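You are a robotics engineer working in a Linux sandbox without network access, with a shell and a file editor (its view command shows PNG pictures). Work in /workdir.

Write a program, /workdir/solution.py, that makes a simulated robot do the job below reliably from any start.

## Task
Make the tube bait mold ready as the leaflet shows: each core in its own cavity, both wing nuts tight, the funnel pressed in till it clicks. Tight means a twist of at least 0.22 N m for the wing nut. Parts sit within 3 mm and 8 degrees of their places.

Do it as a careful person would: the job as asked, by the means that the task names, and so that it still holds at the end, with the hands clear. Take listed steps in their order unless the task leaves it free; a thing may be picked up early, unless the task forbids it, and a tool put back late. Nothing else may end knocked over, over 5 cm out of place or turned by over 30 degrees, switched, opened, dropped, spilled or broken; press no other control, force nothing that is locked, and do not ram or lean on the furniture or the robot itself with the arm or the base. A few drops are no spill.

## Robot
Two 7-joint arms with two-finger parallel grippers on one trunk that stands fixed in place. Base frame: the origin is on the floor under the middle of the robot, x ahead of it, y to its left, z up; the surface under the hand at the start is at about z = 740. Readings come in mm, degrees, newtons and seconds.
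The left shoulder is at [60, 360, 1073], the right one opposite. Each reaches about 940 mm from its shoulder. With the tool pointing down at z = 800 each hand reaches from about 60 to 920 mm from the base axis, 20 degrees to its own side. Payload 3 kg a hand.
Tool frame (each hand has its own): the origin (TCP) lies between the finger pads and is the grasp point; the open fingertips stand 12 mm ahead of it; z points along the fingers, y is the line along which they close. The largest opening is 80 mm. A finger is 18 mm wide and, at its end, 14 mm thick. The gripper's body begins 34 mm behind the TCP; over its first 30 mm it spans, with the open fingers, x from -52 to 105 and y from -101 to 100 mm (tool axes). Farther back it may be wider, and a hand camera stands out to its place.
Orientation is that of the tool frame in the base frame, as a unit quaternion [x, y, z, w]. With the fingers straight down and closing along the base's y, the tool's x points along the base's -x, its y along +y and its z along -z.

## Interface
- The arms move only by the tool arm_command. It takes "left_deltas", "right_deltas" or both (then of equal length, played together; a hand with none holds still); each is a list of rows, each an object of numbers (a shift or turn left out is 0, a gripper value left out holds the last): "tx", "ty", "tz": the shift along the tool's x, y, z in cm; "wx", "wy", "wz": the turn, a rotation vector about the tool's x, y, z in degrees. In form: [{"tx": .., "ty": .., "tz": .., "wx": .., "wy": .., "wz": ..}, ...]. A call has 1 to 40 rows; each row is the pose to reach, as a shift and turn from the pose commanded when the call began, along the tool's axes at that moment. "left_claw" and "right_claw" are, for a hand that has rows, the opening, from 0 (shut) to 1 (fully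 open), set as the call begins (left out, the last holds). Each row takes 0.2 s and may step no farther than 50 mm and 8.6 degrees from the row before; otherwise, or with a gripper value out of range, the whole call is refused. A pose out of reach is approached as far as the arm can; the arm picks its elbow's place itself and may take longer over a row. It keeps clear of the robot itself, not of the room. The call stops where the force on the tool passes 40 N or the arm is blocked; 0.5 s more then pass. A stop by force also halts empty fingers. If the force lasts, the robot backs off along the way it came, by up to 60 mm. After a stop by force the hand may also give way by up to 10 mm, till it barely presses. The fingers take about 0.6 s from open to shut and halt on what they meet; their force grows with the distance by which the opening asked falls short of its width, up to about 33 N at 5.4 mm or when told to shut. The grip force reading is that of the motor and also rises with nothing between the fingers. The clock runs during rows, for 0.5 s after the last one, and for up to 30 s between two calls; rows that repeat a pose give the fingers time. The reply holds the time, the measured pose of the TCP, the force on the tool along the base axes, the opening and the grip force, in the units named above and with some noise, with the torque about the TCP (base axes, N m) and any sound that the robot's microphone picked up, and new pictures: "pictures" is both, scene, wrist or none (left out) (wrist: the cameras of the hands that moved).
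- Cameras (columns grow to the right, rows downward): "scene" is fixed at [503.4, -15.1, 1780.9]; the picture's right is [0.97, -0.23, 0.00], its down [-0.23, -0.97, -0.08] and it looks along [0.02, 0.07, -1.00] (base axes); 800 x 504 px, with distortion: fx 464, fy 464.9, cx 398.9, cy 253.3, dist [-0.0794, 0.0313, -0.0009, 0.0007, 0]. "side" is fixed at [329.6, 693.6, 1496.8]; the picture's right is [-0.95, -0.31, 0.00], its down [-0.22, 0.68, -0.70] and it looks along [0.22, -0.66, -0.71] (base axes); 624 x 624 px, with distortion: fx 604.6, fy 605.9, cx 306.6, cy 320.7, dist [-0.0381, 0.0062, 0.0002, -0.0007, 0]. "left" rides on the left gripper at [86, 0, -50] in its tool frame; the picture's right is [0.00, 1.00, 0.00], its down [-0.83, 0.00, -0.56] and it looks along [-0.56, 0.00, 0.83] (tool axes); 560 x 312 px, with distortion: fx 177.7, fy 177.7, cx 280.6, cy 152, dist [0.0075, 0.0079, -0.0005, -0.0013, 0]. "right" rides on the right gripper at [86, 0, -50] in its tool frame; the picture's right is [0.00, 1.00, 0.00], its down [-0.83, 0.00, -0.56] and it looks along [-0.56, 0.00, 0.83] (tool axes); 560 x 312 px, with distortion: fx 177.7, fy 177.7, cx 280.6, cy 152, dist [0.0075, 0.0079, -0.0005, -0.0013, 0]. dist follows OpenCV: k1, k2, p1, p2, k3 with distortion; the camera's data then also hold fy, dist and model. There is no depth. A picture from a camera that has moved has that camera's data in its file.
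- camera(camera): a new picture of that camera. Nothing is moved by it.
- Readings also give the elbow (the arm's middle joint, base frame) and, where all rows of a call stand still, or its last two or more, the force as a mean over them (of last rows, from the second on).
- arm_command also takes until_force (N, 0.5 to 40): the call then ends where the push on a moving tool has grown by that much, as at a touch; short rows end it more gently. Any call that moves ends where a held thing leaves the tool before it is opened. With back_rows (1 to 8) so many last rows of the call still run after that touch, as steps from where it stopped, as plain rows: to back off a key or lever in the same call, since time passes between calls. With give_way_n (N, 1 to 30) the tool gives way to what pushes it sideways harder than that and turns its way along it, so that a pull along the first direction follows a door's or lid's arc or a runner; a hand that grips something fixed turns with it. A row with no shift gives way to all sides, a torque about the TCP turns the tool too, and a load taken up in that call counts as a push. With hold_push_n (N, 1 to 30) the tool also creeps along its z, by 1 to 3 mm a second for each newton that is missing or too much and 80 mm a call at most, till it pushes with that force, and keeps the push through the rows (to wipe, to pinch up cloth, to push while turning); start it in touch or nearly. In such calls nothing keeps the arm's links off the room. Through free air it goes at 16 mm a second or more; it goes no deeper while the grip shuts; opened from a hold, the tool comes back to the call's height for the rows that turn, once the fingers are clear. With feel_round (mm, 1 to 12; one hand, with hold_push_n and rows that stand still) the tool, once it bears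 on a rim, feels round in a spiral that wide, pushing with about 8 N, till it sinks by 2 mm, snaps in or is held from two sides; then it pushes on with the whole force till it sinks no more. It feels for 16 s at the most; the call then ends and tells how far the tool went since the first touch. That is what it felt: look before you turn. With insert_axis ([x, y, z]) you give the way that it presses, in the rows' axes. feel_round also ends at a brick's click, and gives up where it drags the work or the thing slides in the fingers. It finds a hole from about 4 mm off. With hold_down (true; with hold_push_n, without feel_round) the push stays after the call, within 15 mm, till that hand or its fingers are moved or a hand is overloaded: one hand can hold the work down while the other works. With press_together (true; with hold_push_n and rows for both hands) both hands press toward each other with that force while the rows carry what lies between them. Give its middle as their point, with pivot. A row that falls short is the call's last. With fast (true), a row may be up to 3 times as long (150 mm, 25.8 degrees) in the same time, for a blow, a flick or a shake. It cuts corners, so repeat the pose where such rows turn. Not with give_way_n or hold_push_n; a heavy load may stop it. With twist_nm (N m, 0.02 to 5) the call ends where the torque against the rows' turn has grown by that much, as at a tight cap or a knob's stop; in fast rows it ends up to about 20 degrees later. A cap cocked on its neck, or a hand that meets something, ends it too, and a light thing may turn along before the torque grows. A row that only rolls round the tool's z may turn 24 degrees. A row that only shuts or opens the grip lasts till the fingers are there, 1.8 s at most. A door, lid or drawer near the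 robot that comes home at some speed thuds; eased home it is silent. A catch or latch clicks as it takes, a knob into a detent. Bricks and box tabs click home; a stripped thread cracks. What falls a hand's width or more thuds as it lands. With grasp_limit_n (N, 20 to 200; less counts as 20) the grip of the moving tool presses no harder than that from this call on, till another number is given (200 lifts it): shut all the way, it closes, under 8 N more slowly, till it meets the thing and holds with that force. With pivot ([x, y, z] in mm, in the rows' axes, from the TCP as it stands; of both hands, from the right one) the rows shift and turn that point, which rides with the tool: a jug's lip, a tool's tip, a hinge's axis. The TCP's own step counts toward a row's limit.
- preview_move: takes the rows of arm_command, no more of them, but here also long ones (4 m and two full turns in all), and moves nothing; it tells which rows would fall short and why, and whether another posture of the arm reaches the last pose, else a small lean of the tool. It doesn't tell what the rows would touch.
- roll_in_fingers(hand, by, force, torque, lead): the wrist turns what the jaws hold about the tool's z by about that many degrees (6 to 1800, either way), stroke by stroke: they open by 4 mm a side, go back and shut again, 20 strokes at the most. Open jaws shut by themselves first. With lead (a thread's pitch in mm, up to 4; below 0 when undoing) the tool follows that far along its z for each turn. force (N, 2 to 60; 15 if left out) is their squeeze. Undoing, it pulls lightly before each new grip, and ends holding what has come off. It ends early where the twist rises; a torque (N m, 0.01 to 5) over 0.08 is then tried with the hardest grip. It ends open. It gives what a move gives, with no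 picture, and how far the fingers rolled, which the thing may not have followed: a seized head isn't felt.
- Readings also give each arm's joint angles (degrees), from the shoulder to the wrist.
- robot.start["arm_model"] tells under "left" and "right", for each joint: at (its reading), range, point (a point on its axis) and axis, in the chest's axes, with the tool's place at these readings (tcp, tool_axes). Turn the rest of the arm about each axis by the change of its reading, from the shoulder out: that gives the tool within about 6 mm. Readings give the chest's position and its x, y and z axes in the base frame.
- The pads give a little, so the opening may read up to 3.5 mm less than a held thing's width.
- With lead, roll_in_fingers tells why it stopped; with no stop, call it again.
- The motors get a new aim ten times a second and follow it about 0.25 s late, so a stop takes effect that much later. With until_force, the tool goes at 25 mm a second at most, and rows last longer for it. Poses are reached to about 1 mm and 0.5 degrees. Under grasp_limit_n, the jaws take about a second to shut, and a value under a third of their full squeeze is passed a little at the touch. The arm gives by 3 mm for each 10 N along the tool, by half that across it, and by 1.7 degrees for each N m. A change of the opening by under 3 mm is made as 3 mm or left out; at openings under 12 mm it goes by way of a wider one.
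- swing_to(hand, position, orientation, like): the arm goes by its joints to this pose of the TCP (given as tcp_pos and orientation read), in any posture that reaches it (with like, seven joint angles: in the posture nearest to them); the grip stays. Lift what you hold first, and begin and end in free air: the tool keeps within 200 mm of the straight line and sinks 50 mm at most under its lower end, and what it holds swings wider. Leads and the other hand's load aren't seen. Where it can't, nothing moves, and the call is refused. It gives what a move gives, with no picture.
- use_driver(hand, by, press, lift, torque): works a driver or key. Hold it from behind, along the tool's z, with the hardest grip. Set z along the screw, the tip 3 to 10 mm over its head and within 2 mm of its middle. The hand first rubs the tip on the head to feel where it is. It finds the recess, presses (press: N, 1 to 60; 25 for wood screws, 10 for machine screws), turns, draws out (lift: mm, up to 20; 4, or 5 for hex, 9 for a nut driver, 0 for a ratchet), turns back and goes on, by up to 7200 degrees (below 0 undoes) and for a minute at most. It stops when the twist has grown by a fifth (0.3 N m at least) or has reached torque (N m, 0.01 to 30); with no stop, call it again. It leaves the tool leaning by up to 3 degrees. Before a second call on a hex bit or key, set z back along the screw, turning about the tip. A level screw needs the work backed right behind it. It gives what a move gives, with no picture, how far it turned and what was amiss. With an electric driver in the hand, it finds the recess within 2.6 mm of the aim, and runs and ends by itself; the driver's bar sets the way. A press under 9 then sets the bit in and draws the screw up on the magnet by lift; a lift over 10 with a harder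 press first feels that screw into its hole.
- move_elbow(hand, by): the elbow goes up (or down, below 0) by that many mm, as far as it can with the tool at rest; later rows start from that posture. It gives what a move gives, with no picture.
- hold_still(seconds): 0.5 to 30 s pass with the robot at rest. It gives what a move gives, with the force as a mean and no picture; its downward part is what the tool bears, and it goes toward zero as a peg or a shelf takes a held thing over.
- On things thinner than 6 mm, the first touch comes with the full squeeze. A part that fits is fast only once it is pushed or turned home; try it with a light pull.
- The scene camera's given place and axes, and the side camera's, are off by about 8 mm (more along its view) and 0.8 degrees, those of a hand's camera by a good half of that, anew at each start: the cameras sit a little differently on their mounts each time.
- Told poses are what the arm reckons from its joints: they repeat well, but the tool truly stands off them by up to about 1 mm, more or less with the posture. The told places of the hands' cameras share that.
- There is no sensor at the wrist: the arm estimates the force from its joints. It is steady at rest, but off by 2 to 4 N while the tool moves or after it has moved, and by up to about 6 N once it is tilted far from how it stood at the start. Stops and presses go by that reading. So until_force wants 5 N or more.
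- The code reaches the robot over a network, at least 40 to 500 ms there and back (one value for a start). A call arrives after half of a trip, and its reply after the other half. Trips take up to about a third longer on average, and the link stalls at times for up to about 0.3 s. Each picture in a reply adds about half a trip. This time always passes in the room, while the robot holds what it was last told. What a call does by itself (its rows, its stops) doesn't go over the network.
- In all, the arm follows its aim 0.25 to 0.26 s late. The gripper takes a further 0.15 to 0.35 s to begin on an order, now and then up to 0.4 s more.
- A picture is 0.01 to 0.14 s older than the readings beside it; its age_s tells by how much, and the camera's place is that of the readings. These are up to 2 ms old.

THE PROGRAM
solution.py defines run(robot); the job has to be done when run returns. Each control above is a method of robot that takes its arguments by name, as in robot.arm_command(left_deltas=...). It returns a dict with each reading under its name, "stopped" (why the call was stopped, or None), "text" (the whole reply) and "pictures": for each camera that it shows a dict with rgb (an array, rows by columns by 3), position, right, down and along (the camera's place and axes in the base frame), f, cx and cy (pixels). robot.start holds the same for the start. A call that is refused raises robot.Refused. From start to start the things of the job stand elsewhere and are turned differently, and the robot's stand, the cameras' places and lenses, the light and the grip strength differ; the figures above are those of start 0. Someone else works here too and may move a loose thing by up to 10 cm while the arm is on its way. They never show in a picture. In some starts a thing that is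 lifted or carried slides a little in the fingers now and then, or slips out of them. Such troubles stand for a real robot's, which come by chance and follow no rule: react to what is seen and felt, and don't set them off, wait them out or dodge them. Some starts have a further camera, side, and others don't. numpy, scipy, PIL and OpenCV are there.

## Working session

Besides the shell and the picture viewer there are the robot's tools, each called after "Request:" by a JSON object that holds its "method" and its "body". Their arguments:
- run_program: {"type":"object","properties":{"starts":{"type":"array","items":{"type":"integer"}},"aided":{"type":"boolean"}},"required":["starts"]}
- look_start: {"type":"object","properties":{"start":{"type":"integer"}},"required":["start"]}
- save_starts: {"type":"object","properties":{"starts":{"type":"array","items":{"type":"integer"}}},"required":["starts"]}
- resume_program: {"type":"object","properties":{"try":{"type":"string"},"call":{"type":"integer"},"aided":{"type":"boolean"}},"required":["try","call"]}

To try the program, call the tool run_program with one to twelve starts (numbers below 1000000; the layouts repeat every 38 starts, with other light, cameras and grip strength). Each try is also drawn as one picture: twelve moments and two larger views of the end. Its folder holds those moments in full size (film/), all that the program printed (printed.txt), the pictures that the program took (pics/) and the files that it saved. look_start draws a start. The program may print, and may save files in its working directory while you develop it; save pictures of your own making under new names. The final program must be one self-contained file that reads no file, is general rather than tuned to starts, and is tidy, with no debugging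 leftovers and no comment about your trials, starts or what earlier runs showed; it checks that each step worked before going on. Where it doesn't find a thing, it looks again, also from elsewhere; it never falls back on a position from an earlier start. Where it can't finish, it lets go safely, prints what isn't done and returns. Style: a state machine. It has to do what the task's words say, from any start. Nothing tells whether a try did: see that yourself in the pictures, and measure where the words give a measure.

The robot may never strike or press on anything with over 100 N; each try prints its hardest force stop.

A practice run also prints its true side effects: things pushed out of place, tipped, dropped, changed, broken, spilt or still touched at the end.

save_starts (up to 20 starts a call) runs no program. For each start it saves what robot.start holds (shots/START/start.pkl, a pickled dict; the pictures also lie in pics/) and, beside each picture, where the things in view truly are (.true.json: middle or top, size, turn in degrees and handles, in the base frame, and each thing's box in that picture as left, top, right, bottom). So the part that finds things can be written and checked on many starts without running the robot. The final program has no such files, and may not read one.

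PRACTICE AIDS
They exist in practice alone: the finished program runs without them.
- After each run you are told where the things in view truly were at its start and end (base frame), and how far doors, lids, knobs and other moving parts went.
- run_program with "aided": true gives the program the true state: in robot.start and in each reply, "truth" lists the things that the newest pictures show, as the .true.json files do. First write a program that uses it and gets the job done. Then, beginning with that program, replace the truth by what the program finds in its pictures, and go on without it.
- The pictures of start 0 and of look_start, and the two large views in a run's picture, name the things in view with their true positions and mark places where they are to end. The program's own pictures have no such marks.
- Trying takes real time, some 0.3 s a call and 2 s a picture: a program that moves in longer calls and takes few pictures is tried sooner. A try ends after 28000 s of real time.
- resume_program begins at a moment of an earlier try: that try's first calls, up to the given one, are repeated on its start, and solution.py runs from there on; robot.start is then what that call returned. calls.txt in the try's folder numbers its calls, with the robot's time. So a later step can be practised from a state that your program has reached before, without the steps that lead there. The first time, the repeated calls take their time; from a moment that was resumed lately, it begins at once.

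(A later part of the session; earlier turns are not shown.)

```bash
cd /workdir && wc -l src/* && cat dev/build.sh
```

```text
  154 src/10_geometry.py
  215 src/20_parts.py
  257 src/30_views.py
  266 src/40_finding.py
  204 src/50_arm.py
   97 src/60_room.py
  175 src/70_plans.py
  558 src/80_job.py
 1926 total
cd /workdir
if [ "$1" = final ]; then cat src/[0-9]*.py > solution.py
elif [ -n "$1" ]; then { cat src/[0-9]*.py dev/spy.py; echo "SEED = ${2:-0}; CHANCE = $1"; cat dev/inject.py; } > solution.py
else cat src/[0-9]*.py dev/spy.py > solution.py; fi; python3 -m py_compile solution.py && wc solution.py; rm -rf __pycache__
```

```bash
cd /workdir && cat src/10_geometry* src/20_parts*
```

```text
"""Makes the tube bait mold ready: cores, dowel pins, upper half, wing nuts, funnel.

Lengths are in mm and angles in degrees. A pose is a 4 x 4 matrix in the base frame.
"""
import copy
import itertools
import math
from dataclasses import dataclass, replace
from enum import Enum, auto
from functools import cached_property, lru_cache

import cv2
import numpy as np
from scipy.spatial import ConvexHull
from scipy.spatial.transform import Rotation

TABLE = 740.0
X, Y, Z = np.eye(3)


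# ---------------------------------------------------------------- geometry

def unit(v):
    return v / np.maximum(np.linalg.norm(v, axis=-1, keepdims=True), 1e-9)


def wrap(angle):
    return (angle + 180) % 360 - 180


def turn(vector):
    """Rotation matrices of rotation vectors."""
    vector = np.array(vector, float)
    matrices = Rotation.from_rotvec(vector.reshape(-1, 3), degrees=True).as_matrix()
    return matrices.reshape(vector.shape + (3,))


def turn_vector(matrix):
    """Rotation vectors of rotation matrices."""
    vectors = Rotation.from_matrix(np.array(matrix).reshape(-1, 3, 3)).as_rotvec(degrees=True)
    return vectors.reshape(matrix.shape[:-1])


def pose(position=(0, 0, 0), axes=np.eye(3)):
    position, axes = np.asarray(position, float), np.asarray(axes, float)
    result = np.zeros(np.broadcast_shapes(position.shape[:-1], axes.shape[:-2]) + (4, 4))
    result[..., :3, :3], result[..., :3, 3], result[..., 3, 3] = axes, position, 1
    return result


def flat_pose(x, y, z, yaw):
    return pose((x, y, z), turn(yaw * Z))


def raised(where, height):
    return pose(np.multiply.outer(height, Z)) @ where


def inverse(where):
    return np.linalg.inv(where)


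def carry(where, points):
    """Points given in a frame, as seen from outside it."""
    return points @ np.swapaxes(where[..., :3, :3], -1, -2) + where[..., None, :3, 3]


def spot(where, point):
    return where[..., :3, :3] @ np.asarray(point, float) + where[..., :3, 3]


def angle_between(a, b):
    return np.degrees(np.arccos(np.clip(np.sum(unit(a) * unit(b), -1), -1, 1)))


def heading(where):
    return np.degrees(np.arctan2(where[..., 1, 0], where[..., 0, 0]))


def spins(count):
    """Evenly spaced turns about z."""
    return pose(axes=turn(np.outer(np.arange(count) * 360 / count, Z)))


def grid(*axes):
    return np.stack(np.meshgrid(*axes, indexing='ij'), -1).reshape(-1, len(axes)).astype(float)


# ---------------------------------------------------------------- shapes

def box(xs, ys, zs):
    return grid(xs, ys, zs)


def circle(x, y, z, radius, sides=24):
    angles = np.arange(sides) * 2 * np.pi / sides
    return np.column_stack([x + radius * np.cos(angles), y + radius * np.sin(angles), np.full(sides, z)])


def square(x, y, z, side):
    return np.array([(x, y, z)]) + side / 2 * np.array([(-1, -1, 0), (1, -1, 0), (1, 1, 0), (-1, 1, 0)])


def lathe(profile, x=0, y=0):
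    """The corners of a turned body from its (radius, height) pairs."""
    return np.vstack([circle(x, y, z, radius) for radius, z in profile])


class Shape:
    """A thing as convex solids, each (corners, paint), with the rims of holes in level faces."""

    def __init__(self, solids, rims=(), step=1.5):
        self.solids = [(corners[ConvexHull(corners).vertices], paint) for corners, paint in solids]
        self.corners, self.rims = np.vstack([corners for corners, _ in self.solids]), list(rims)
        self.planes = []
        edges = []
        for index, (corners, _) in enumerate(self.solids):
            hull = ConvexHull(corners)
            self.planes.append(np.unique(hull.equations.round(4), axis=0))
            normals = hull.equations[:, :3]
            for face, k in itertools.product(range(len(normals)), range(3)):
                other = hull.neighbors[face, k]
                if other > face and normals[face] @ normals[other] < 0.9999:
                    start, end = corners[np.delete(hull.simplices[face], k)]
                    edges.append((start, end, normals[face], normals[other], index))
        for rim in rims:
            edges += [(start, end, Z, Z, -1) for start, end in zip(rim, np.roll(rim, 1, 0))]
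        samples = []
        for start, end, left, right, index in edges:
            count = max(1, round(np.linalg.norm(end - start) / step))
            samples += [(start + (end - start) * (k + 0.5) / count, (end - start) / count, left, right, index)
                        for k in range(count)]
        self.points, self.spans, self.lefts, self.rights, self.owners = map(np.array, zip(*samples))
        self.sharp = (np.sum(self.lefts * self.rights, 1) < 0.7) | (self.owners < 0)
        self.paints = np.array([paint for _, paint in self.solids] + [''])[self.owners]

    def above(self, level):
        """What shows of it when it is sunk so deep."""
        return Shape([(np.maximum(corners, (-np.inf, -np.inf, level)), paint)
                      for corners, paint in self.solids if corners[:, 2].max() > level + 1], self.rims, 1)

    def outline(self, eye):
        """The edge points that an eye in this shape's frame sees, and which of them bound a solid."""
        rays = eye - self.points
        left, right = np.sum(self.lefts * rays, 1) > 0, np.sum(self.rights * rays, 1) > 0
        seen = np.flatnonzero((left != right) | (left & self.sharp))
        for index, planes in enumerate(self.planes):
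            start = self.points[seen] @ planes[:, :3].T + planes[:, 3] + 0.2
            rate = rays[seen] @ planes[:, :3].T
            crossing = -start / np.where(np.abs(rate) < 1e-9, 1e-9, rate)
            enters = np.where(rate < -1e-9, crossing, 0).max(1).clip(0)
            leaves = np.where(rate < -1e-9, 1, crossing).min(1)
            seen = seen[(enters >= leaves) | (self.owners[seen] == index)]
        return seen, (left != right)[seen]


# ---------------------------------------------------------------- the things of the job

PLATE = 28.0
LID_TOP = PLATE + 16
POCKETS = [(u, -30.9) for u in (-42, -14, 14, 42)]
DOWELS = [(-68, 30), (68, 30)]
STUDS = [(-68, -6), (68, -6)]
SPRUE = (0, 34)


def lid_parts(foot):
    knob = lathe([(8, 16), (11, 30), (11, 41), (9.5, 44.5), (6.5, 46)]) + foot * Z
    top = foot + 16
    rims = [circle(*hole, top, 5.3) for hole in DOWELS] + [circle(*hole, top, 4.4) for hole in STUDS]
    rims += [circle(*SPRUE, top, 5)] + [square(*pocket, top, 17.6) for pocket in POCKETS]
    return knob, rims


def lid_shape():
    knob, rims = lid_parts(0)
    return Shape([(box((-80, 80), (-45, 45), (0, 16)), ''), (knob, 'knob')], rims, 2.5)


def mold_shape(closed):
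    top = LID_TOP if closed else PLATE
    solids = [(box((-80, 80), (-45, 45), (12, top)), ''), (box((-94, 94), (-57, 57), (0, 12)), '')]
    solids += [(lathe([(3.8, top), (3.8, 55.2)], *stud), '') for stud in STUDS]
    for side in (1, -1):
        solids += [(box((94 * side, 116 * side), (-12, 12), (0, 3)), ''), (lathe([(4.5, 3), (4.5, 5.5)], 106 * side), '')]
    if closed:
        knob, rims = lid_parts(PLATE)
        return Shape(solids + [(knob, 'knob')], rims, 2.5)
    rims = [circle(*hole, PLATE, 5.1) for hole in DOWELS] + [square(*pocket, PLATE, 16.6) for pocket in POCKETS]
    return Shape(solids, rims + [box((-45, 45), (31.4, 36.6), (PLATE,))[[0, 1, 3, 2]]], 2.5)


def core_shape(paint, length, radius):
    rod = lathe([(radius, 7.7), (radius, length - 10), (1, length - 8)])[:, [0, 2, 1]] + 8 * Z
    return Shape([(box((-7.7, 7.7), (-7.7, 7.7), (0, 22.7)), paint), (rod, '')])


def nut_shape():
    outline = (7.5, 1), (20, 13), (19.2, 20), (16.8, 22), (11.5, 21.8), (5.5, 11.3)
    wing = np.array([(x, y, z) for x, z in outline for y in (-1, 1)])
    return Shape([(lathe([(7.6, 0), (7.1, 12)]), 'brass'), (wing, 'brass'), (wing * (-1, 1, 1), 'brass')], step=1)


PIN_SHAPE = Shape([(lathe([(3.8, 0), (4.6, 0.7), (4.9, 2), (4.9, 23.7), (4.6, 25), (3.8, 25.7)]), 'odd')],
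                  [circle(0, 0, 25.7, 4.1)])
FUNNEL_SHAPE = Shape([(lathe([(3.2, 0), (3.5, 10)]), 'copper'), (lathe([(8, 10), (12.6, 25), (12.9, 34)]), 'copper')])
RACK_SHAPE = Shape([(box((-75, 75), (-22, 22), (0, 16)), 'wood')], step=4)
LEAFLET_SHAPE = Shape([(np.array([(x, y + back, z) for x in (-210, 210) for y, z in ((0, 0), (134, 265))
                                  for back in (0, 1)]), 'paper')], step=8)
PADS_SHAPE = Shape([(box((-8.5, 8.8), (side * 40, side * 49.1), (-5.2, 9.9)), '') for side in (1, -1)], step=1)

GAPE = 14.0
ON_PAD = (0, 5.5), (0, 8), (2.5, 7), (-2.5, 7), (4, 8), (-4, 8), (5.5, 9.5), (-5.5, 9.5)


@dataclass(frozen=True)
class Rest:
    """A way to lie on a level surface.

    tip is the turn from upright, period the yaw after which it looks the same, moves how often it
    has to be turned over before it can be seated, and roll how far it may rock about its own axis.
    """
    tip: tuple
    period: float
    moves: int = 0
    roll: float = 0


@dataclass(frozen=True)
class Grip:
    """A line along which the fingers may close on a thing, and up to what lean that serves to seat it."""
    heading: float
    height: float
    width: float
    seats_up_to: float = -1
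    cost: float = 0


@dataclass(eq=False)
class Grasp:
    """The tool's pose in the thing's frame."""
    tool: np.ndarray
    width: float
    cost: float
    seats: bool = False
    loose: bool = False


@dataclass(eq=False)
class Kind:
    """A sort of thing. Its frame has z up as it sits in the mold, and its foot at the origin.

    middle is the height of a point in its body, symmetry the number of turns about z that leave it
    the same, settles the tilt from which it falls back to rest, and plain the quality of a match
    from which on it is taken to be there.
    """
    name: str
    shape: Shape
    paint: str
    middle: float
    rests: list
    grips: list = ()
    symmetry: int = 1
    settles: float = 0
    plain: float = 0.42

    def resting(self, rest, x, y, z, yaw):
        """Its pose with the middle over (x, y) on a surface at height z."""
        tipped = pose(axes=turn(rest.tip)) @ pose(-self.middle * Z)
        return flat_pose(x, y, z - carry(tipped, self.shape.corners)[:, 2].min(), yaw) @ tipped

    def centre(self, where):
        return spot(where, self.middle * Z)

    @cached_property
    def radius(self):
        return np.linalg.norm(self.shape.corners - self.middle * Z, axis=1).max()

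    @cached_property
    def blob(self):
        """The paint by which it stands out, and the middle of what has that paint."""
        corners = np.vstack([corners for corners, paint in self.shape.solids if paint])
        return max(paint for _, paint in self.shape.solids), (corners.min(0) + corners.max(0)) / 2

    @cached_property
    def attitudes(self):
        """Turns that cover, some 20 degrees apart, all the ways in which it may lie or lean."""
        tilts = range(0, {LID: 41, PIN: 101}.get(self, 181), 20)
        tips = [tilt * spin[:3, 0] for tilt in tilts for spin in spins(max(1, round(18 * math.sin(math.radians(tilt)))))]
        return [turn(tip) @ turn(yaw * Z) for tip in tips for yaw in np.arange(0, 360 / self.symmetry, 20)]

    @cached_property
    def skin(self):
        return box_faces(self.shape.corners.min(0), self.shape.corners.max(0), 12)

    @cached_property
    def twins(self):
        turns = spins(self.symmetry)
        return np.vstack([turns, pose(2 * self.middle * Z, turn(180 * X)) @ turns]) if self is PIN else turns

    @cached_property
    def grasps(self):
        """Every grasp by one of its grips."""
        found = []
        for grip, side in itertools.product(self.grips, (1,) if self.symmetry % 2 == 0 else (1, -1)):
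            closing = side * turn(grip.heading * Z)[:, 0]
            for tool, lean, cost in self.pinches(grip.height * Z, closing, -Z, grip.width, range(-175, 181, 5)):
                seats = abs(lean) <= grip.seats_up_to and (not cost or abs(lean) > 30)
                found.append(Grasp(tool, grip.width, grip.cost + cost, seats))
        return found

    def loose_grasps(self, where):
        """Grasps from all round. They only serve to shift the thing, as it may turn in the closing fingers."""
        found, down, offsets = [], -where[2, :3], self.shape.points - self.middle * Z
        level = unit(np.cross(down, Z if abs(down[2]) < 0.7 else Y))
        for closing, aside, rise in itertools.product(turn(np.outer(range(0, 360, 15), down)) @ level, (0, 3, -3, 8, -8), (0, 2.5)):
            across = np.cross(closing, down)
            band = offsets[np.abs(offsets @ across - aside) < 14] @ closing
            if np.max(offsets @ across * np.sign(aside)) >= 1.5 * abs(aside) and np.ptp(band) < 50:
                point = self.middle * Z + across * aside - down * rise + closing * (band.max() + band.min()) / 2
                width = round(np.ptp(band))
                found += [Grasp(tool, width, cost + width / 20 + abs(aside) / 8 + rise / 2, loose=True)
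                          for tool, _, cost in self.pinches(point, closing, down, width, range(-48, 49, 12))]
        return found

    def pinches(self, point, closing, down, width, leans):
        """Tool poses that pinch it at a point and meet it nowhere else, each with its lean and a cost."""
        for lean, (x, z) in itertools.product(leans, ON_PAD):
            pointing = turn(lean * closing) @ down
            axes = np.column_stack([np.cross(closing, pointing), closing, pointing])
            tool = pose(point - axes @ (x, 0, z), axes)
            px, py, pz = carry(inverse(tool), self.shape.points).T
            if not np.any((np.abs(px) < 10.5) & (np.abs(py) > width / 2 + 1) & (pz < 13.3) | (pz < -31)):
                yield tool, lean, ((z - ON_PAD[0][1]) / 4) ** 2


UPRIGHT = (0, 0, 0)
CORE_RESTS = [Rest(UPRIGHT, 360), Rest((0, 90, 0), 360, 1), Rest((0, -90, 0), 360, 1), Rest((90, 0, 0), 360, 1),
              Rest((0, 180, 0), 360, 2)]
CORES = [Kind(f'{paint} core', core_shape(paint, length, radius), paint, 11.5, CORE_RESTS,
              [Grip(90, 19.7, 16, 25), Grip(0, 14, 16)], 1, 10, 0.56)
         for paint, length, radius in (('red', 40, 2), ('yellow', 45, 2.4), ('green', 50, 2.8), ('blue', 55, 3))]
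PIN = Kind('dowel pin', PIN_SHAPE, 'odd', 12.85, [Rest(UPRIGHT, 0), Rest((90, 0, 0), 180, 1)],
           [Grip(0, 21, 10, 35)], 24, 5, 0.4)
LID = Kind('upper half', lid_shape(), 'grey', 8, [Rest(UPRIGHT, 360)],
           [Grip(0, 31, 22, 15), Grip(90, 31, 22, 15, 0.7), Grip(45, 31, 22, 15, 1), Grip(135, 31, 22, 15, 1)], plain=0.52)
NUT = Kind('wing nut', nut_shape(), 'brass', 10, [Rest(UPRIGHT, 180), Rest((90, 0, 0), 360, 1, 12)],
           [Grip(90, 8.5, 15, 0), Grip(0, 14.3, 39)], 2, 10, 0.35)
FUNNEL = Kind('funnel', FUNNEL_SHAPE, 'copper', 21,
              [Rest((73, 0, 0), 360), Rest(UPRIGHT, 0, -1), Rest((180, 0, 0), 0, 1)],
              [Grip(0, 27, 25.5, 40)], 24, 20, 0.5)
MOLD = Kind('lower half', mold_shape(False), 'grey', 14, [Rest(UPRIGHT, 360)])
CLOSED_MOLD = Kind('closed mold', mold_shape(True), 'grey', 14, [Rest(UPRIGHT, 360)])
RACK = Kind('rack', RACK_SHAPE, 'wood', 8, [Rest(UPRIGHT, 180)])
LEAFLET = Kind('leaflet', LEAFLET_SHAPE, 'paper', 0, [Rest(UPRIGHT, 360)])

# Each paint is a stretch of tints, log(red / green) and log(blue / green) less the table's, and a width.
PAINTS = {
    'table': ((0, -0.05), (0.01, 0.11), 0.07),
    'grey': ((0.11, 0.28), (0.23, 0.1), 0.09),
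    'red': ((0.7, 0.1), (1.5, -0.08), 0.2),
    'yellow': ((0.22, -0.75), (0.36, -2.2), 0.17),
    'green': ((-0.2, -0.12), (-0.9, -0.9), 0.13),
    'blue': ((-0.1, 0.52), (-0.35, 1.0), 0.18),
    'brass': ((0.22, -0.22), (0.45, -0.85), 0.17),
    'wood': ((0.32, 0), (0.47, -0.33), 0.09),
    'knob': ((0.38, 0.08), (0.6, -0.25), 0.1),
    'copper': ((0.58, -0.15), (0.9, -0.5), 0.2),
}
```

```bash
cd /workdir && cat src/30_views* src/40_finding*
```

```text
# ---------------------------------------------------------------- pictures

def finger_solids(opening):
    inner = opening / 2
    tip = box((-9, 9), (inner, inner + 14), (12,))
    root = box((-11, 11), (inner, inner + 28), (-40,))
    return [np.vstack([tip, root]) * (1, side, 1) for side in (1, -1)]


def sample(image, pixels):
    """Bilinear look-up at a two-dimensional array of pixels."""
    pixels = pixels.astype(np.float32)
    return cv2.remap(image, pixels[..., 0], pixels[..., 1], cv2.INTER_LINEAR)


def tints(rgb):
    """log(red / green), log(blue / green) and log brightness."""
    logs = np.log(cv2.GaussianBlur(np.float32(rgb), (0, 0), 0.7) + 8)
    return np.dstack([logs[..., 0] - logs[..., 1], logs[..., 2] - logs[..., 1], logs.mean(2)])


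class Camera:
    """What is known about one hand's camera."""

    def __init__(self, picture, tool):
        told = pose(picture['position'], np.column_stack([picture[k] for k in ('right', 'down', 'along')]))
        self.told_mount = inverse(tool) @ told
        self.mount_error = np.zeros(6)
        self.table_tint = np.zeros(3, np.float32)

    @property
    def mount(self):
        return self.told_mount @ pose(self.mount_error[:3], turn(self.mount_error[3:]))

    def learn_table(self, views):
        """Takes the greenest colour in the views as the table's."""
        colours = np.vstack([tints(view.rgb)[::3, ::3].reshape(-1, 3) for view in views])
        greenness = -(2 * colours[:, 0] + colours[:, 1])
        self.table_tint = np.median(colours[greenness > np.percentile(greenness, 95) - 0.2], 0)

    def learn_mount(self, views):
        """A first correction of the mount, from where the open fingers' pads show."""
        self.mount_error = np.zeros(6)
        mean = dict(views[0].picture, rgb=np.mean([view.rgb for view in views], 0))
        pads = View(mean, self, pose(), None)
        shifts = grid(*[np.arange(-15, 15.1, 1.25)] * 3)
        shift = shifts[np.argmax(support(trace(PADS_SHAPE, pose(), pads), pads, shifts))]
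        found = refine(PADS_SHAPE, pose(shift), [pads], (5, 5, 5, 0.01, 0.01, 0.01))
        self.mount_error[:3] = -found[:3, 3] @ self.told_mount[:3, :3]


class View:
    """A picture from a hand's camera."""

    def __init__(self, picture, camera, tool, opening):
        self.picture, self.camera, self.tool, self.opening = picture, camera, tool, opening
        self.rgb = picture['rgb']
        self.focus = np.array([picture['f'], picture.get('fy', picture['f'])])
        self.middle = np.array([picture['cx'], picture['cy']])
        self.distortion = picture.get('dist', np.zeros(5))
        self.fresh, self.earlier = np.float32(1), None

    @property
    def frame(self):
        return self.tool @ self.camera.mount

    def project(self, points):
        frame = self.frame
        local = (points - frame[:3, 3]) @ frame[:3, :3]
        x, y = (np.clip(local[..., k] / np.maximum(local[..., 2], 1), -3, 3) for k in (0, 1))
        k1, k2, p1, p2, k3 = self.distortion
        r2 = x * x + y * y
        gain = 1 + r2 * (k1 + r2 * (k2 + r2 * k3))
        bent = [x * gain + 2 * p1 * x * y + p2 * (r2 + 2 * x * x), y * gain + p1 * (r2 + 2 * y * y) + 2 * p2 * x * y]
        return np.stack(bent, -1) * self.focus + self.middle

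    def slopes(self, points):
        """Pixels of points, and how they move for each mm along the base axes."""
        pixels = self.project(points[:, None] + np.vstack([np.zeros(3), np.eye(3) * 0.1]))
        return pixels[:, 0], (pixels[:, 1:] - pixels[:, :1]) / 0.1

    def cover(self, solids):
        """The pixels that convex solids cover."""
        mask = np.zeros(self.rgb.shape[:2], np.uint8)
        for corners in solids:
            cv2.fillConvexPoly(mask, cv2.convexHull(np.round(self.project(corners) * 8).astype(np.int32)), 1, shift=3)
        return mask

    @cached_property
    def free(self):
        """1 where the hand itself is not in the way."""
        fingers = [] if self.opening is None else finger_solids(self.opening)
        hidden = self.cover([carry(self.tool, corners) for corners in fingers])
        if fingers:
            hidden[int(0.88 * len(hidden)):] = 1
        hidden[0] = hidden[:, 0] = hidden[:, -1] = 1
        return 1 - cv2.dilate(hidden, np.ones((5, 5), np.uint8)).astype(np.float32)

    def without(self, solids):
        """This view with the pixels left out that solids cover."""
        other = copy.copy(self)
        other.free = self.free * (1 - cv2.dilate(self.cover(solids), np.ones((5, 5), np.uint8)))
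        return other

    def besides(self, things):
        """This view with known things blanked, all but their broad grey faces, on which something else may lie."""
        known = np.zeros(self.rgb.shape[:2], np.uint8)
        for thing in things:
            shape, line = thing.kind.shape, trace(thing.kind.shape, thing.pose, self)
            parts = [corners for corners, paint in shape.solids if paint or np.ptp(corners, axis=0).max() < 60]
            known |= self.cover([carry(thing.pose, corners) for corners in parts + shape.rims])
            along = line.normals[:, ::-1] * (1, -1) * line.lengths[:, None] / 2
            cv2.polylines(known, np.int32(np.stack([line.pixels - along, line.pixels + along], 1).round()), False, 1)
        other = copy.copy(self)
        other.fresh = 1 - cv2.dilate(known, np.ones((3, 3), np.uint8)).astype(np.float32)
        return other

    def ground(self):
        """The picture without its small things or, if there is an earlier one from here, without its new things."""
        if self.earlier is None:
            return cv2.medianBlur(self.rgb, 2 * int(np.clip(3000 / (self.frame[2, 3] - TABLE), 8, 30)) + 1)
        before = cv2.convertScaleAbs(self.earlier.rgb, alpha=np.median((self.rgb + 1.0) / (self.earlier.rgb + 1.0)))
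        return np.clip(self.rgb, cv2.erode(before, None), cv2.dilate(before, None))

    @lru_cache(12)
    def paint(self, name):
        """How much each pixel looks like a paint. 'odd' is whatever stands out from the ground."""
        if name == 'odd':
            apart = (tints(self.rgb) - tints(self.ground())) * np.float32((3, 2, 1))
            return 1 - 1 / (1 + np.einsum('ijk,ijk->ij', apart, apart) / 0.25 ** 2)
        red, blue, light = cv2.split(tints(self.rgb) - self.camera.table_tint)
        if name == 'paper':
            return self.paint('grey') * np.clip(1 + 2.5 * light, 0, 1)
        (red_from, blue_from), (red_to, blue_to), width = PAINTS[name]
        red, blue, red_span, blue_span = red - red_from, blue - blue_from, red_to - red_from, blue_to - blue_from
        along = np.clip((red * red_span + blue * blue_span) / (red_span ** 2 + blue_span ** 2), 0, 1)
        return 1 / (1 + (((red - along * red_span) ** 2 + (blue - along * blue_span) ** 2) / width ** 2) ** 2)

    @lru_cache(5)
    def gradients(self):
        """Colour gradients along columns and rows, relative to the brightness there."""
        smooth = cv2.GaussianBlur(np.float32(self.rgb), (0, 0), 0.6)
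        level = cv2.GaussianBlur(smooth.mean(2), (0, 0), 4)[..., None] + 25
        return [cv2.Scharr(smooth, -1, *order) / 32 / level for order in ((1, 0), (0, 1))]

    @lru_cache(8)
    def edges(self):
        """The edges' doubled direction at each pixel, as a vector that is 1 long for a clear edge."""
        gx, gy = self.gradients()
        field = cv2.GaussianBlur(np.dstack([(gx * gx - gy * gy).sum(2), (2 * gx * gy).sum(2)]), (0, 0), 0.5)
        return field / (np.linalg.norm(field, axis=2, keepdims=True) + 0.05 ** 2) * (self.free * self.fresh)[..., None]


@dataclass
class Trace:
    """The outline that a shape would show in a view."""
    points: np.ndarray
    pixels: np.ndarray
    slopes: np.ndarray
    normals: np.ndarray
    lengths: np.ndarray
    bounding: np.ndarray
    paints: np.ndarray


def trace(shape, where, view):
    seen, bounding = shape.outline(spot(inverse(where), view.frame[:3, 3]))
    points = carry(where, shape.points[seen])
    pixels, slopes = view.slopes(points)
    spans = np.einsum('ni,nij->nj', shape.spans[seen] @ where[:3, :3].T, slopes)
    outward = np.einsum('ni,nij->nj', (shape.lefts[seen] + shape.rights[seen]) @ where[:3, :3].T, slopes)
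    normals = unit(spans[:, ::-1] * (1, -1))
    normals *= np.where(np.sum(normals * outward, 1) < 0, -1, 1)[:, None]
    fields = points, pixels, slopes, normals, np.linalg.norm(spans, axis=1), bounding, shape.paints[seen]
    keep = sample(view.free, pixels[None])[0] > 0.99 if len(seen) else []
    return Trace(*(field[keep] for field in fields))


def support(line, view, shifts=np.zeros((1, 3))):
    """For each shift of an outline, whole or point by point: how many pixels lie along edges and bound its own paint."""
    if not len(line.points):
        return np.zeros(shifts.shape[-2])
    nx, ny = line.normals.T
    doubled = np.column_stack([nx * nx - ny * ny, 2 * nx * ny]) * line.lengths[:, None]
    pixels = line.pixels[:, None] + shifts @ line.slopes
    total = np.einsum('nsk,nk->s', sample(view.edges(), pixels), doubled)
    for paint in set(line.paints[line.bounding]) - {''}:
        own = line.bounding & (line.paints == paint)
        inside, outside = (sample(view.paint(paint), pixels[own] + step * line.normals[own, None]) for step in (-1.5, 1.8))
        total += line.lengths[own] @ (inside - outside)
    return total


def edge_offsets(line, view, reach):
    """How far along its normal each outline point has to go to meet an edge, and that edge's weight."""
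    steps = np.arange(-reach - 0.5, reach + 0.75, 0.5)
    pixels = line.pixels[:, None] + steps[:, None] * line.normals[:, None]
    along_x, along_y = (sample(gradient, pixels) for gradient in view.gradients())
    nx, ny = line.normals.T[:, :, None, None]
    across = np.linalg.norm(along_x * nx + along_y * ny, axis=2)
    along = np.linalg.norm(along_y * nx - along_x * ny, axis=2)
    before, middle, after = across[:, :-2], across[:, 1:-1], across[:, 2:]
    strength = np.clip(across - along, 0, None)[:, 1:-1] * (middle >= np.maximum(before, after))
    strength = strength / (strength + 0.08) * (sample(view.free, pixels)[:, 1:-1] > 0.99)
    best = np.argmax(strength * np.exp(-0.7 * (steps[1:-1] / reach) ** 2), 1)
    before, middle, after, strength = (a[np.arange(len(best)), best] for a in (before, middle, after, strength))
    fraction = np.clip(0.5 * (before - after) / np.minimum(before - 2 * middle + after, -1e-6), -0.5, 0.5)
    return steps[best + 1] + 0.5 * fraction, strength


MOUNT_PLAY = np.array([4, 4, 4, 0.5, 0.5, 0.5])


def refine(shape, where, views, play, basis=None, reaches=(4, 3, 2, 2), cameras=()):
    """Moves a shape till its outline lies on the pictures' edges.

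    play is how far it may be off along and about the axes of basis. The mounts of the
    given cameras are fitted along with it.
    """
    basis = pose(where[:3, 3]) if basis is None else basis
    local = inverse(basis) @ where
    stiffness = np.concatenate([play] + [MOUNT_PLAY] * len(cameras)) ** -2.0
    state = np.concatenate([np.zeros(6)] + [camera.mount_error for camera in cameras])
    for reach in reaches:
        rows, offsets, weights = [np.zeros((0, len(state)))], [[]], [[]]
        for view in views:
            line = trace(shape, where, view)
            if len(line.points) < 4:
                continue
            offset, strength = edge_offsets(line, view, reach)
            pull = np.einsum('nij,nj->ni', line.slopes, line.normals)
            row = np.zeros((len(pull), len(state)))
            row[:, :6] = leverage(pull, line.points, basis[:3, 3] + basis[:3, :3] @ state[:3], basis[:3, :3])
            if view.camera in cameras:
                first = 6 + 6 * cameras.index(view.camera)
                row[:, first:first + 6] = -leverage(pull, line.points, view.frame[:3, 3], view.frame[:3, :3])
            rows.append(row)
            offsets.append(offset)
            weights.append(strength * line.lengths / 2)
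        rows, offsets, weights = np.vstack(rows), np.concatenate(offsets), np.concatenate(weights)
        change = np.zeros(len(state))
        for tolerance in (reach, reach / 2, reach / 3.5):
            trust = weights / (1 + ((offsets - rows @ change) / tolerance) ** 2) ** 2
            change = np.linalg.solve(rows.T @ (trust[:, None] * rows) + np.diag(stiffness),
                                     rows.T @ (trust * offsets) - stiffness * state)
        state += change
        where = basis @ pose(state[:3], turn(state[3:6])) @ local
        for index, camera in enumerate(cameras):
            camera.mount_error = state[6 + 6 * index:12 + 6 * index].copy()
    return where


def leverage(pull, points, pivot, axes):
    """Pixels that outline points move for each mm along, and each degree about, the axes."""
    return np.hstack([pull @ axes, np.radians(np.cross(points - pivot, pull) @ axes)])


# ---------------------------------------------------------------- finding things

CELL = 2.0
CHART_CORNER = np.array([100.0, -850.0])
CHART_SIZE = (560, 850)
FAINT, CLEAR, SURE = 0.3, 0.42, 0.75


@dataclass(eq=False)
class Thing:
    kind: Kind
    pose: np.ndarray
    quality: float = 0.0
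    score: float = 0.0

    @property
    def centre(self):
        return self.kind.centre(self.pose)

    @property
    def solids(self):
        return [carry(self.pose, corners) for corners, _ in self.kind.shape.solids]


def chart_places():
    return grid(*map(np.arange, CHART_SIZE)).reshape(*CHART_SIZE, 2) * CELL + CHART_CORNER


def cell_of(xy):
    return np.clip(np.round((np.asarray(xy)[..., :2] - CHART_CORNER) / CELL).astype(int), 0, np.array(CHART_SIZE) - 1)


def look_up(chart, xy):
    cells = cell_of(xy)
    return chart[cells[..., 0], cells[..., 1]]


def heights(solids):
    """A chart of the highest top over each place of the table."""
    chart = np.full(CHART_SIZE, TABLE, np.float32)
    for corners in sorted(solids, key=lambda corners: corners[:, 2].max()):
        outline = np.round((corners[:, 1::-1] - CHART_CORNER[::-1]) / CELL * 8).astype(np.int32)
        cv2.fillConvexPoly(chart, cv2.convexHull(outline), float(corners[:, 2].max()), shift=3)
    return chart


def disc(radius):
    return cv2.getStructuringElement(cv2.MORPH_ELLIPSE, (2 * round(radius / CELL) + 1,) * 2)


class Mosaic:
    """Views laid onto a chart of the table at given heights."""

    def __init__(self, views, level):
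        strips = np.array_split(np.dstack([chart_places(), np.broadcast_to(level, CHART_SIZE)]), 8)
        self.views, self.pixels, self.sharpness = views, [], []
        for view in views:
            self.pixels.append(np.vstack([np.clip(view.project(strip), -9, 9999).round().astype(np.int16) for strip in strips]))
            distance = np.vstack([np.linalg.norm(strip - view.frame[:3, 3], axis=2) for strip in strips])
            self.sharpness.append(np.float16((300 / distance) ** 3))

    def chart(self, paint, known=(), whole=False):
        """How much of a paint the views agree on at each place, leaving out known things."""
        total, weights = np.zeros(CHART_SIZE, np.float32), np.full(CHART_SIZE, 0.02, np.float32)
        for view, pixels, sharpness in zip(self.views, self.pixels, self.sharpness):
            if whole:
                free = view.without([solid for thing in known for solid in thing.solids]).free
            else:
                free = view.free * view.besides(known).fresh
            free, painted = (cv2.remap(image, pixels, None, cv2.INTER_NEAREST) for image in (free, view.paint(paint)))
            total += free * sharpness * painted
            weights += free * sharpness
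        return total / weights


def peaks(chart, count, apart):
    """The highest places of a chart that lie apart from each other, with their values."""
    chart = chart.copy()
    for _ in range(count):
        row, column = np.unravel_index(np.argmax(chart), chart.shape)
        yield np.array([row, column]) * CELL + CHART_CORNER, chart[row, column]
        cv2.circle(chart, (int(column), int(row)), round(apart / CELL), -9, -1)


def table_area(mosaic):
    """The chart's cells that belong to the green table top."""
    green = cv2.morphologyEx((mosaic.chart('table') > 0.6).astype(np.uint8), cv2.MORPH_OPEN, disc(12))
    patches = cv2.findContours(green, cv2.RETR_EXTERNAL, cv2.CHAIN_APPROX_SIMPLE)[0]
    area = np.zeros(CHART_SIZE, np.uint8)
    if patches:
        cv2.fillConvexPoly(area, cv2.convexHull(max(patches, key=cv2.contourArea)), 1)
    return area


def slabs(inside, around, area, size, yaws, count, open_back=False):
    """Places and yaws where a rectangle of one chart lies in a frame of the other."""
    half = np.array(size) / 2
    reach = np.arange(-round(np.hypot(*half) / CELL) - 10, round(np.hypot(*half) / CELL) + 11) * CELL
    offsets = grid(reach, reach).reshape(len(reach), len(reach), 2)
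    responses = []
    for yaw in yaws:
        local = offsets @ turn(yaw * Z)[:2, :2]
        margin = (np.abs(local) - half).max(2)
        frame = (margin > 2) & (margin < 14) & ~(open_back & (local[..., 1] > half[1]))
        body, frame = (mask.astype(np.float32) / mask.sum() for mask in (margin < 0, frame))
        responses.append(cv2.filter2D(inside, -1, body) * (cv2.filter2D(around, -1, frame) + 0.1))
    best = np.argmax(responses, 0)
    return [(place, yaws[look_up(best, place)]) for place, _ in peaks(np.max(responses, 0) * area, count, 80)]


def judge(kind, where, views):
    lines = [trace(kind.shape, where, view) for view in views]
    total = sum(support(line, view)[0] for line, view in zip(lines, views))
    length = sum(line.lengths.sum() for line in lines)
    return Thing(kind, where, total / (length + 20), total - 0.3 * length)


def locate(kind, place, level, views, reach, yaws=None, rests=None):
    """The resting pose within reach of a place that the views bear out best."""
    steps = np.linspace(-reach, reach, 2 * min(round(reach / 1.3), 9) + 1)
    shifts = grid(steps, steps, (0,))
    guesses = []
    for rest in rests or kind.rests:
        for yaw in np.arange(0, max(rest.period, 1), 15) if yaws is None else yaws:
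            where = kind.resting(rest, *place[:2], level, yaw)
            lines = [trace(kind.shape, where, view) for view in views]
            scores = sum(support(line, view, shifts) - 0.3 * line.lengths.sum() for line, view in zip(lines, views))
            guesses.append((scores.max(), pose(shifts[scores.argmax()]) @ where, yaw, rest))
    found = []
    for _, where, yaw, rest in sorted(guesses, key=lambda guess: -guess[0])[:5]:
        play = 4, 4, 0.4, 0.1, rest.roll + 0.1, 10 if rest.period else 0.1
        where = refine(kind.shape, where, views, play, pose(kind.centre(where), turn(yaw * Z)), (3, 2, 2))
        found.append(judge(kind, where, views))
    return max(found, key=lambda thing: thing.score)


def settled(kind, where, views):
    """The match near a pose, which may be off in every way."""
    return judge(kind, refine(kind.shape, where, views, (3, 3, 4, 10, 10, 10), pose(kind.centre(where))), views)


def blob_middle(kind, place, level, views):
    """The point over a place at which the views agree on a patch of a kind's paint."""
    reach, rise = (40, 70) if kind is LID else (14, 26)
    levels = np.arange(TABLE + 4, level + rise, 2)
    points = grid(*[np.arange(-reach, reach + 1, 2) + middle for middle in place[:2]], levels)
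    total = np.zeros(len(points))
    for view in views:
        blur = 6 * view.focus[0] / math.dist(view.frame[:3, 3], points.mean(0))
        patches = cv2.GaussianBlur(view.paint(kind.blob[0]) * view.free, (0, 0), blur)
        total += np.log(0.1 + sample(patches, view.project(points.reshape(-1, len(levels), 3))).ravel())
    return points[total.argmax()]


def locate_leaning(kind, place, level, views):
    """The pose near a place, in any attitude, that the views bear out best."""
    rng = np.random.default_rng(0)

    def improved(where, spread):
        pivot = spot(where, kind.blob[1])
        shifts, turns = rng.normal(0, spread, (2, 250, 3)) * np.array([2.5, 6])[:, None, None]
        scores = 0
        for view in views:
            line = trace(kind.shape, where, view)
            moves = shifts + np.cross(np.radians(turns), line.points[:, None] - pivot)
            scores = scores + support(line, view, moves) - 0.3 * line.lengths.sum()
        best = scores.argmax()
        return scores[best], pose(pivot + shifts[best], turn(turns[best])) @ pose(-pivot) @ where

    guesses = pose(blob_middle(kind, place, level, views), kind.attitudes) @ pose(-kind.blob[1])
    for spread, count in (1, 60), (0.6, 20), (0.3, 8):
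        ranked = sorted((improved(where, spread) for where in guesses), key=lambda guess: -guess[0])
        guesses = [where for _, where in ranked[:count]]
    return max((settled(kind, where, views) for where in guesses), key=lambda thing: thing.score)


def locate_again(thing, level, views):
    """A thing that is known roughly, from close views. It may lean on something."""
    kind = thing.kind
    yaws = heading(thing.pose) + grid((0, 180), (-4, -2, 0, 2, 4)).sum(1) if kind.radius > 60 else None
    resting = locate(kind, thing.centre, level, views, 11, yaws)
    if kind is MOLD:
        return resting
    found = [settled(kind, where, views) for where in (resting.pose, thing.pose)]
    if max(match.quality for match in found + [resting]) < SURE:
        found.append(locate_leaning(kind, spot(thing.pose, kind.blob[1]), level, views))
    leaning = max(found, key=lambda match: match.score)
    return leaning if leaning.quality > resting.quality + 0.15 else resting


def best_views(views, point, count):
    """The nearest views that show a point."""
    showing = [view for view in views if sample(view.free, view.project(np.reshape(point, (1, 1, 3))))[0, 0] > 0.99]
    return sorted(showing, key=lambda view: np.linalg.norm(view.frame[:3, 3] - point))[:count]


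def find_leaflet(mosaic, area):
    """The leaflet, by the strip of paper at its foot with bare table before it."""
    places = slabs(mosaic.chart('paper'), mosaic.chart('table'), cv2.dilate(area, disc(40)), (420, 24),
                   np.arange(-134, -45, 4), 2, True)
    return max((locate(LEAFLET, place - 12 * turn(yaw * Z)[:2, 1], TABLE, mosaic.views, 18, yaw + np.arange(-4, 5, 2))
                for place, yaw in places), key=lambda thing: thing.quality)


def find_slab(kind, mosaic, area, known):
    """The best match for a flat, oblong kind of thing."""
    size, found = np.ptp(kind.shape.solids[0][0], axis=0)[:2], []
    if kind is MOLD:
        size = np.ptp(kind.shape.solids[1][0], axis=0)[:2]
    inside = mosaic.chart(kind.paint, known, whole=True)
    for place, yaw in slabs(inside, mosaic.chart('table'), area, size, np.arange(0, 180, 10), 3):
        yaws = [yaw + flip + step for flip in np.arange(0, kind.rests[0].period, 180) for step in range(-9, 10, 3)]
        near = best_views(mosaic.views, np.append(place, TABLE), 4) or mosaic.views
        found.append(locate(kind, place, TABLE, near, 14, yaws))
    return max(found, key=lambda thing: thing.quality)


def find_lid(mosaic, area, known):
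    """The upper half, lying flat or else leaning, in which case it is found by its knob."""
    lid = find_slab(LID, mosaic, area, known)
    if lid.quality < SURE:
        knobs = cv2.GaussianBlur(Mosaic(mosaic.views, TABLE + 50).chart('knob', known) * area, (0, 0), 8 / CELL)
        for place, _ in peaks(knobs, 4, 50):
            near = best_views(mosaic.views, np.append(place, TABLE + 50), 4)
            if near and lid.quality < SURE:
                lid = max(lid, locate_leaning(LID, place, TABLE + PLATE, near), key=lambda thing: thing.quality)
    return lid


def find_parts(kind, count, mosaic, area, floor, known):
    """Matches for a small kind of thing, one at each of the so many strongest patches of its paint."""
    chart = cv2.GaussianBlur(mosaic.chart(kind.paint, known) * area, (0, 0), (3 if kind is PIN else 5) / CELL)
    for place, value in peaks(chart, count, 18 if kind is PIN else 22):
        level = look_up(floor, place)
        near = best_views(mosaic.views, np.append(place, level + 8), 3)
        if value > 0.08 and near:
            near = [view.besides(known) for view in near] if kind is PIN else near
            levels = {look_up(floor, place + step) for step in grid((-12, 0, 12), (-12, 0, 12))}
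            found = [locate(kind, place, level, near, 8)]
            if kind is PIN and len(levels) > 1:
                found.append(locate_leaning(kind, place, max(levels), near))
            yield max(found, key=lambda thing: thing.score)


def shows_through(thing, behind, where, views):
    """How plainly those edges of a shape show that a thing before it ought to hide."""
    total = length = 0
    for view in views:
        line = trace(behind, where, view)
        if len(line.points):
            hidden = sample(cv2.erode(view.cover(thing.solids), np.ones((3, 3), np.uint8)), line.pixels[None])[0] > 0
            line = Trace(*(field[hidden] for field in vars(line).values()))
            total, length = total + support(line, view)[0], length + line.lengths.sum()
    return total / (length + 3)


def locate_held(kind, where, view):
    """A held thing, which may have slid down a little or turned between the pads."""
    drops = np.outer(np.arange(-8, 3, 2), Z)
    drop = drops[np.argmax(support(trace(kind.shape, where, view), view, drops) * (1 - 0.02 * np.abs(drops[:, 2])))]
    closing = view.tool[:3, 1]
    across = unit(np.cross(closing, Z))
    basis = pose(view.tool[:3, 3] + drop, np.column_stack([across, closing, np.cross(across, closing)]))
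    return judge(kind, refine(kind.shape, pose(drop) @ where, [view], (0.6, 0.4, 0.7, 0.7, 3, 1.5), basis), [view])
```

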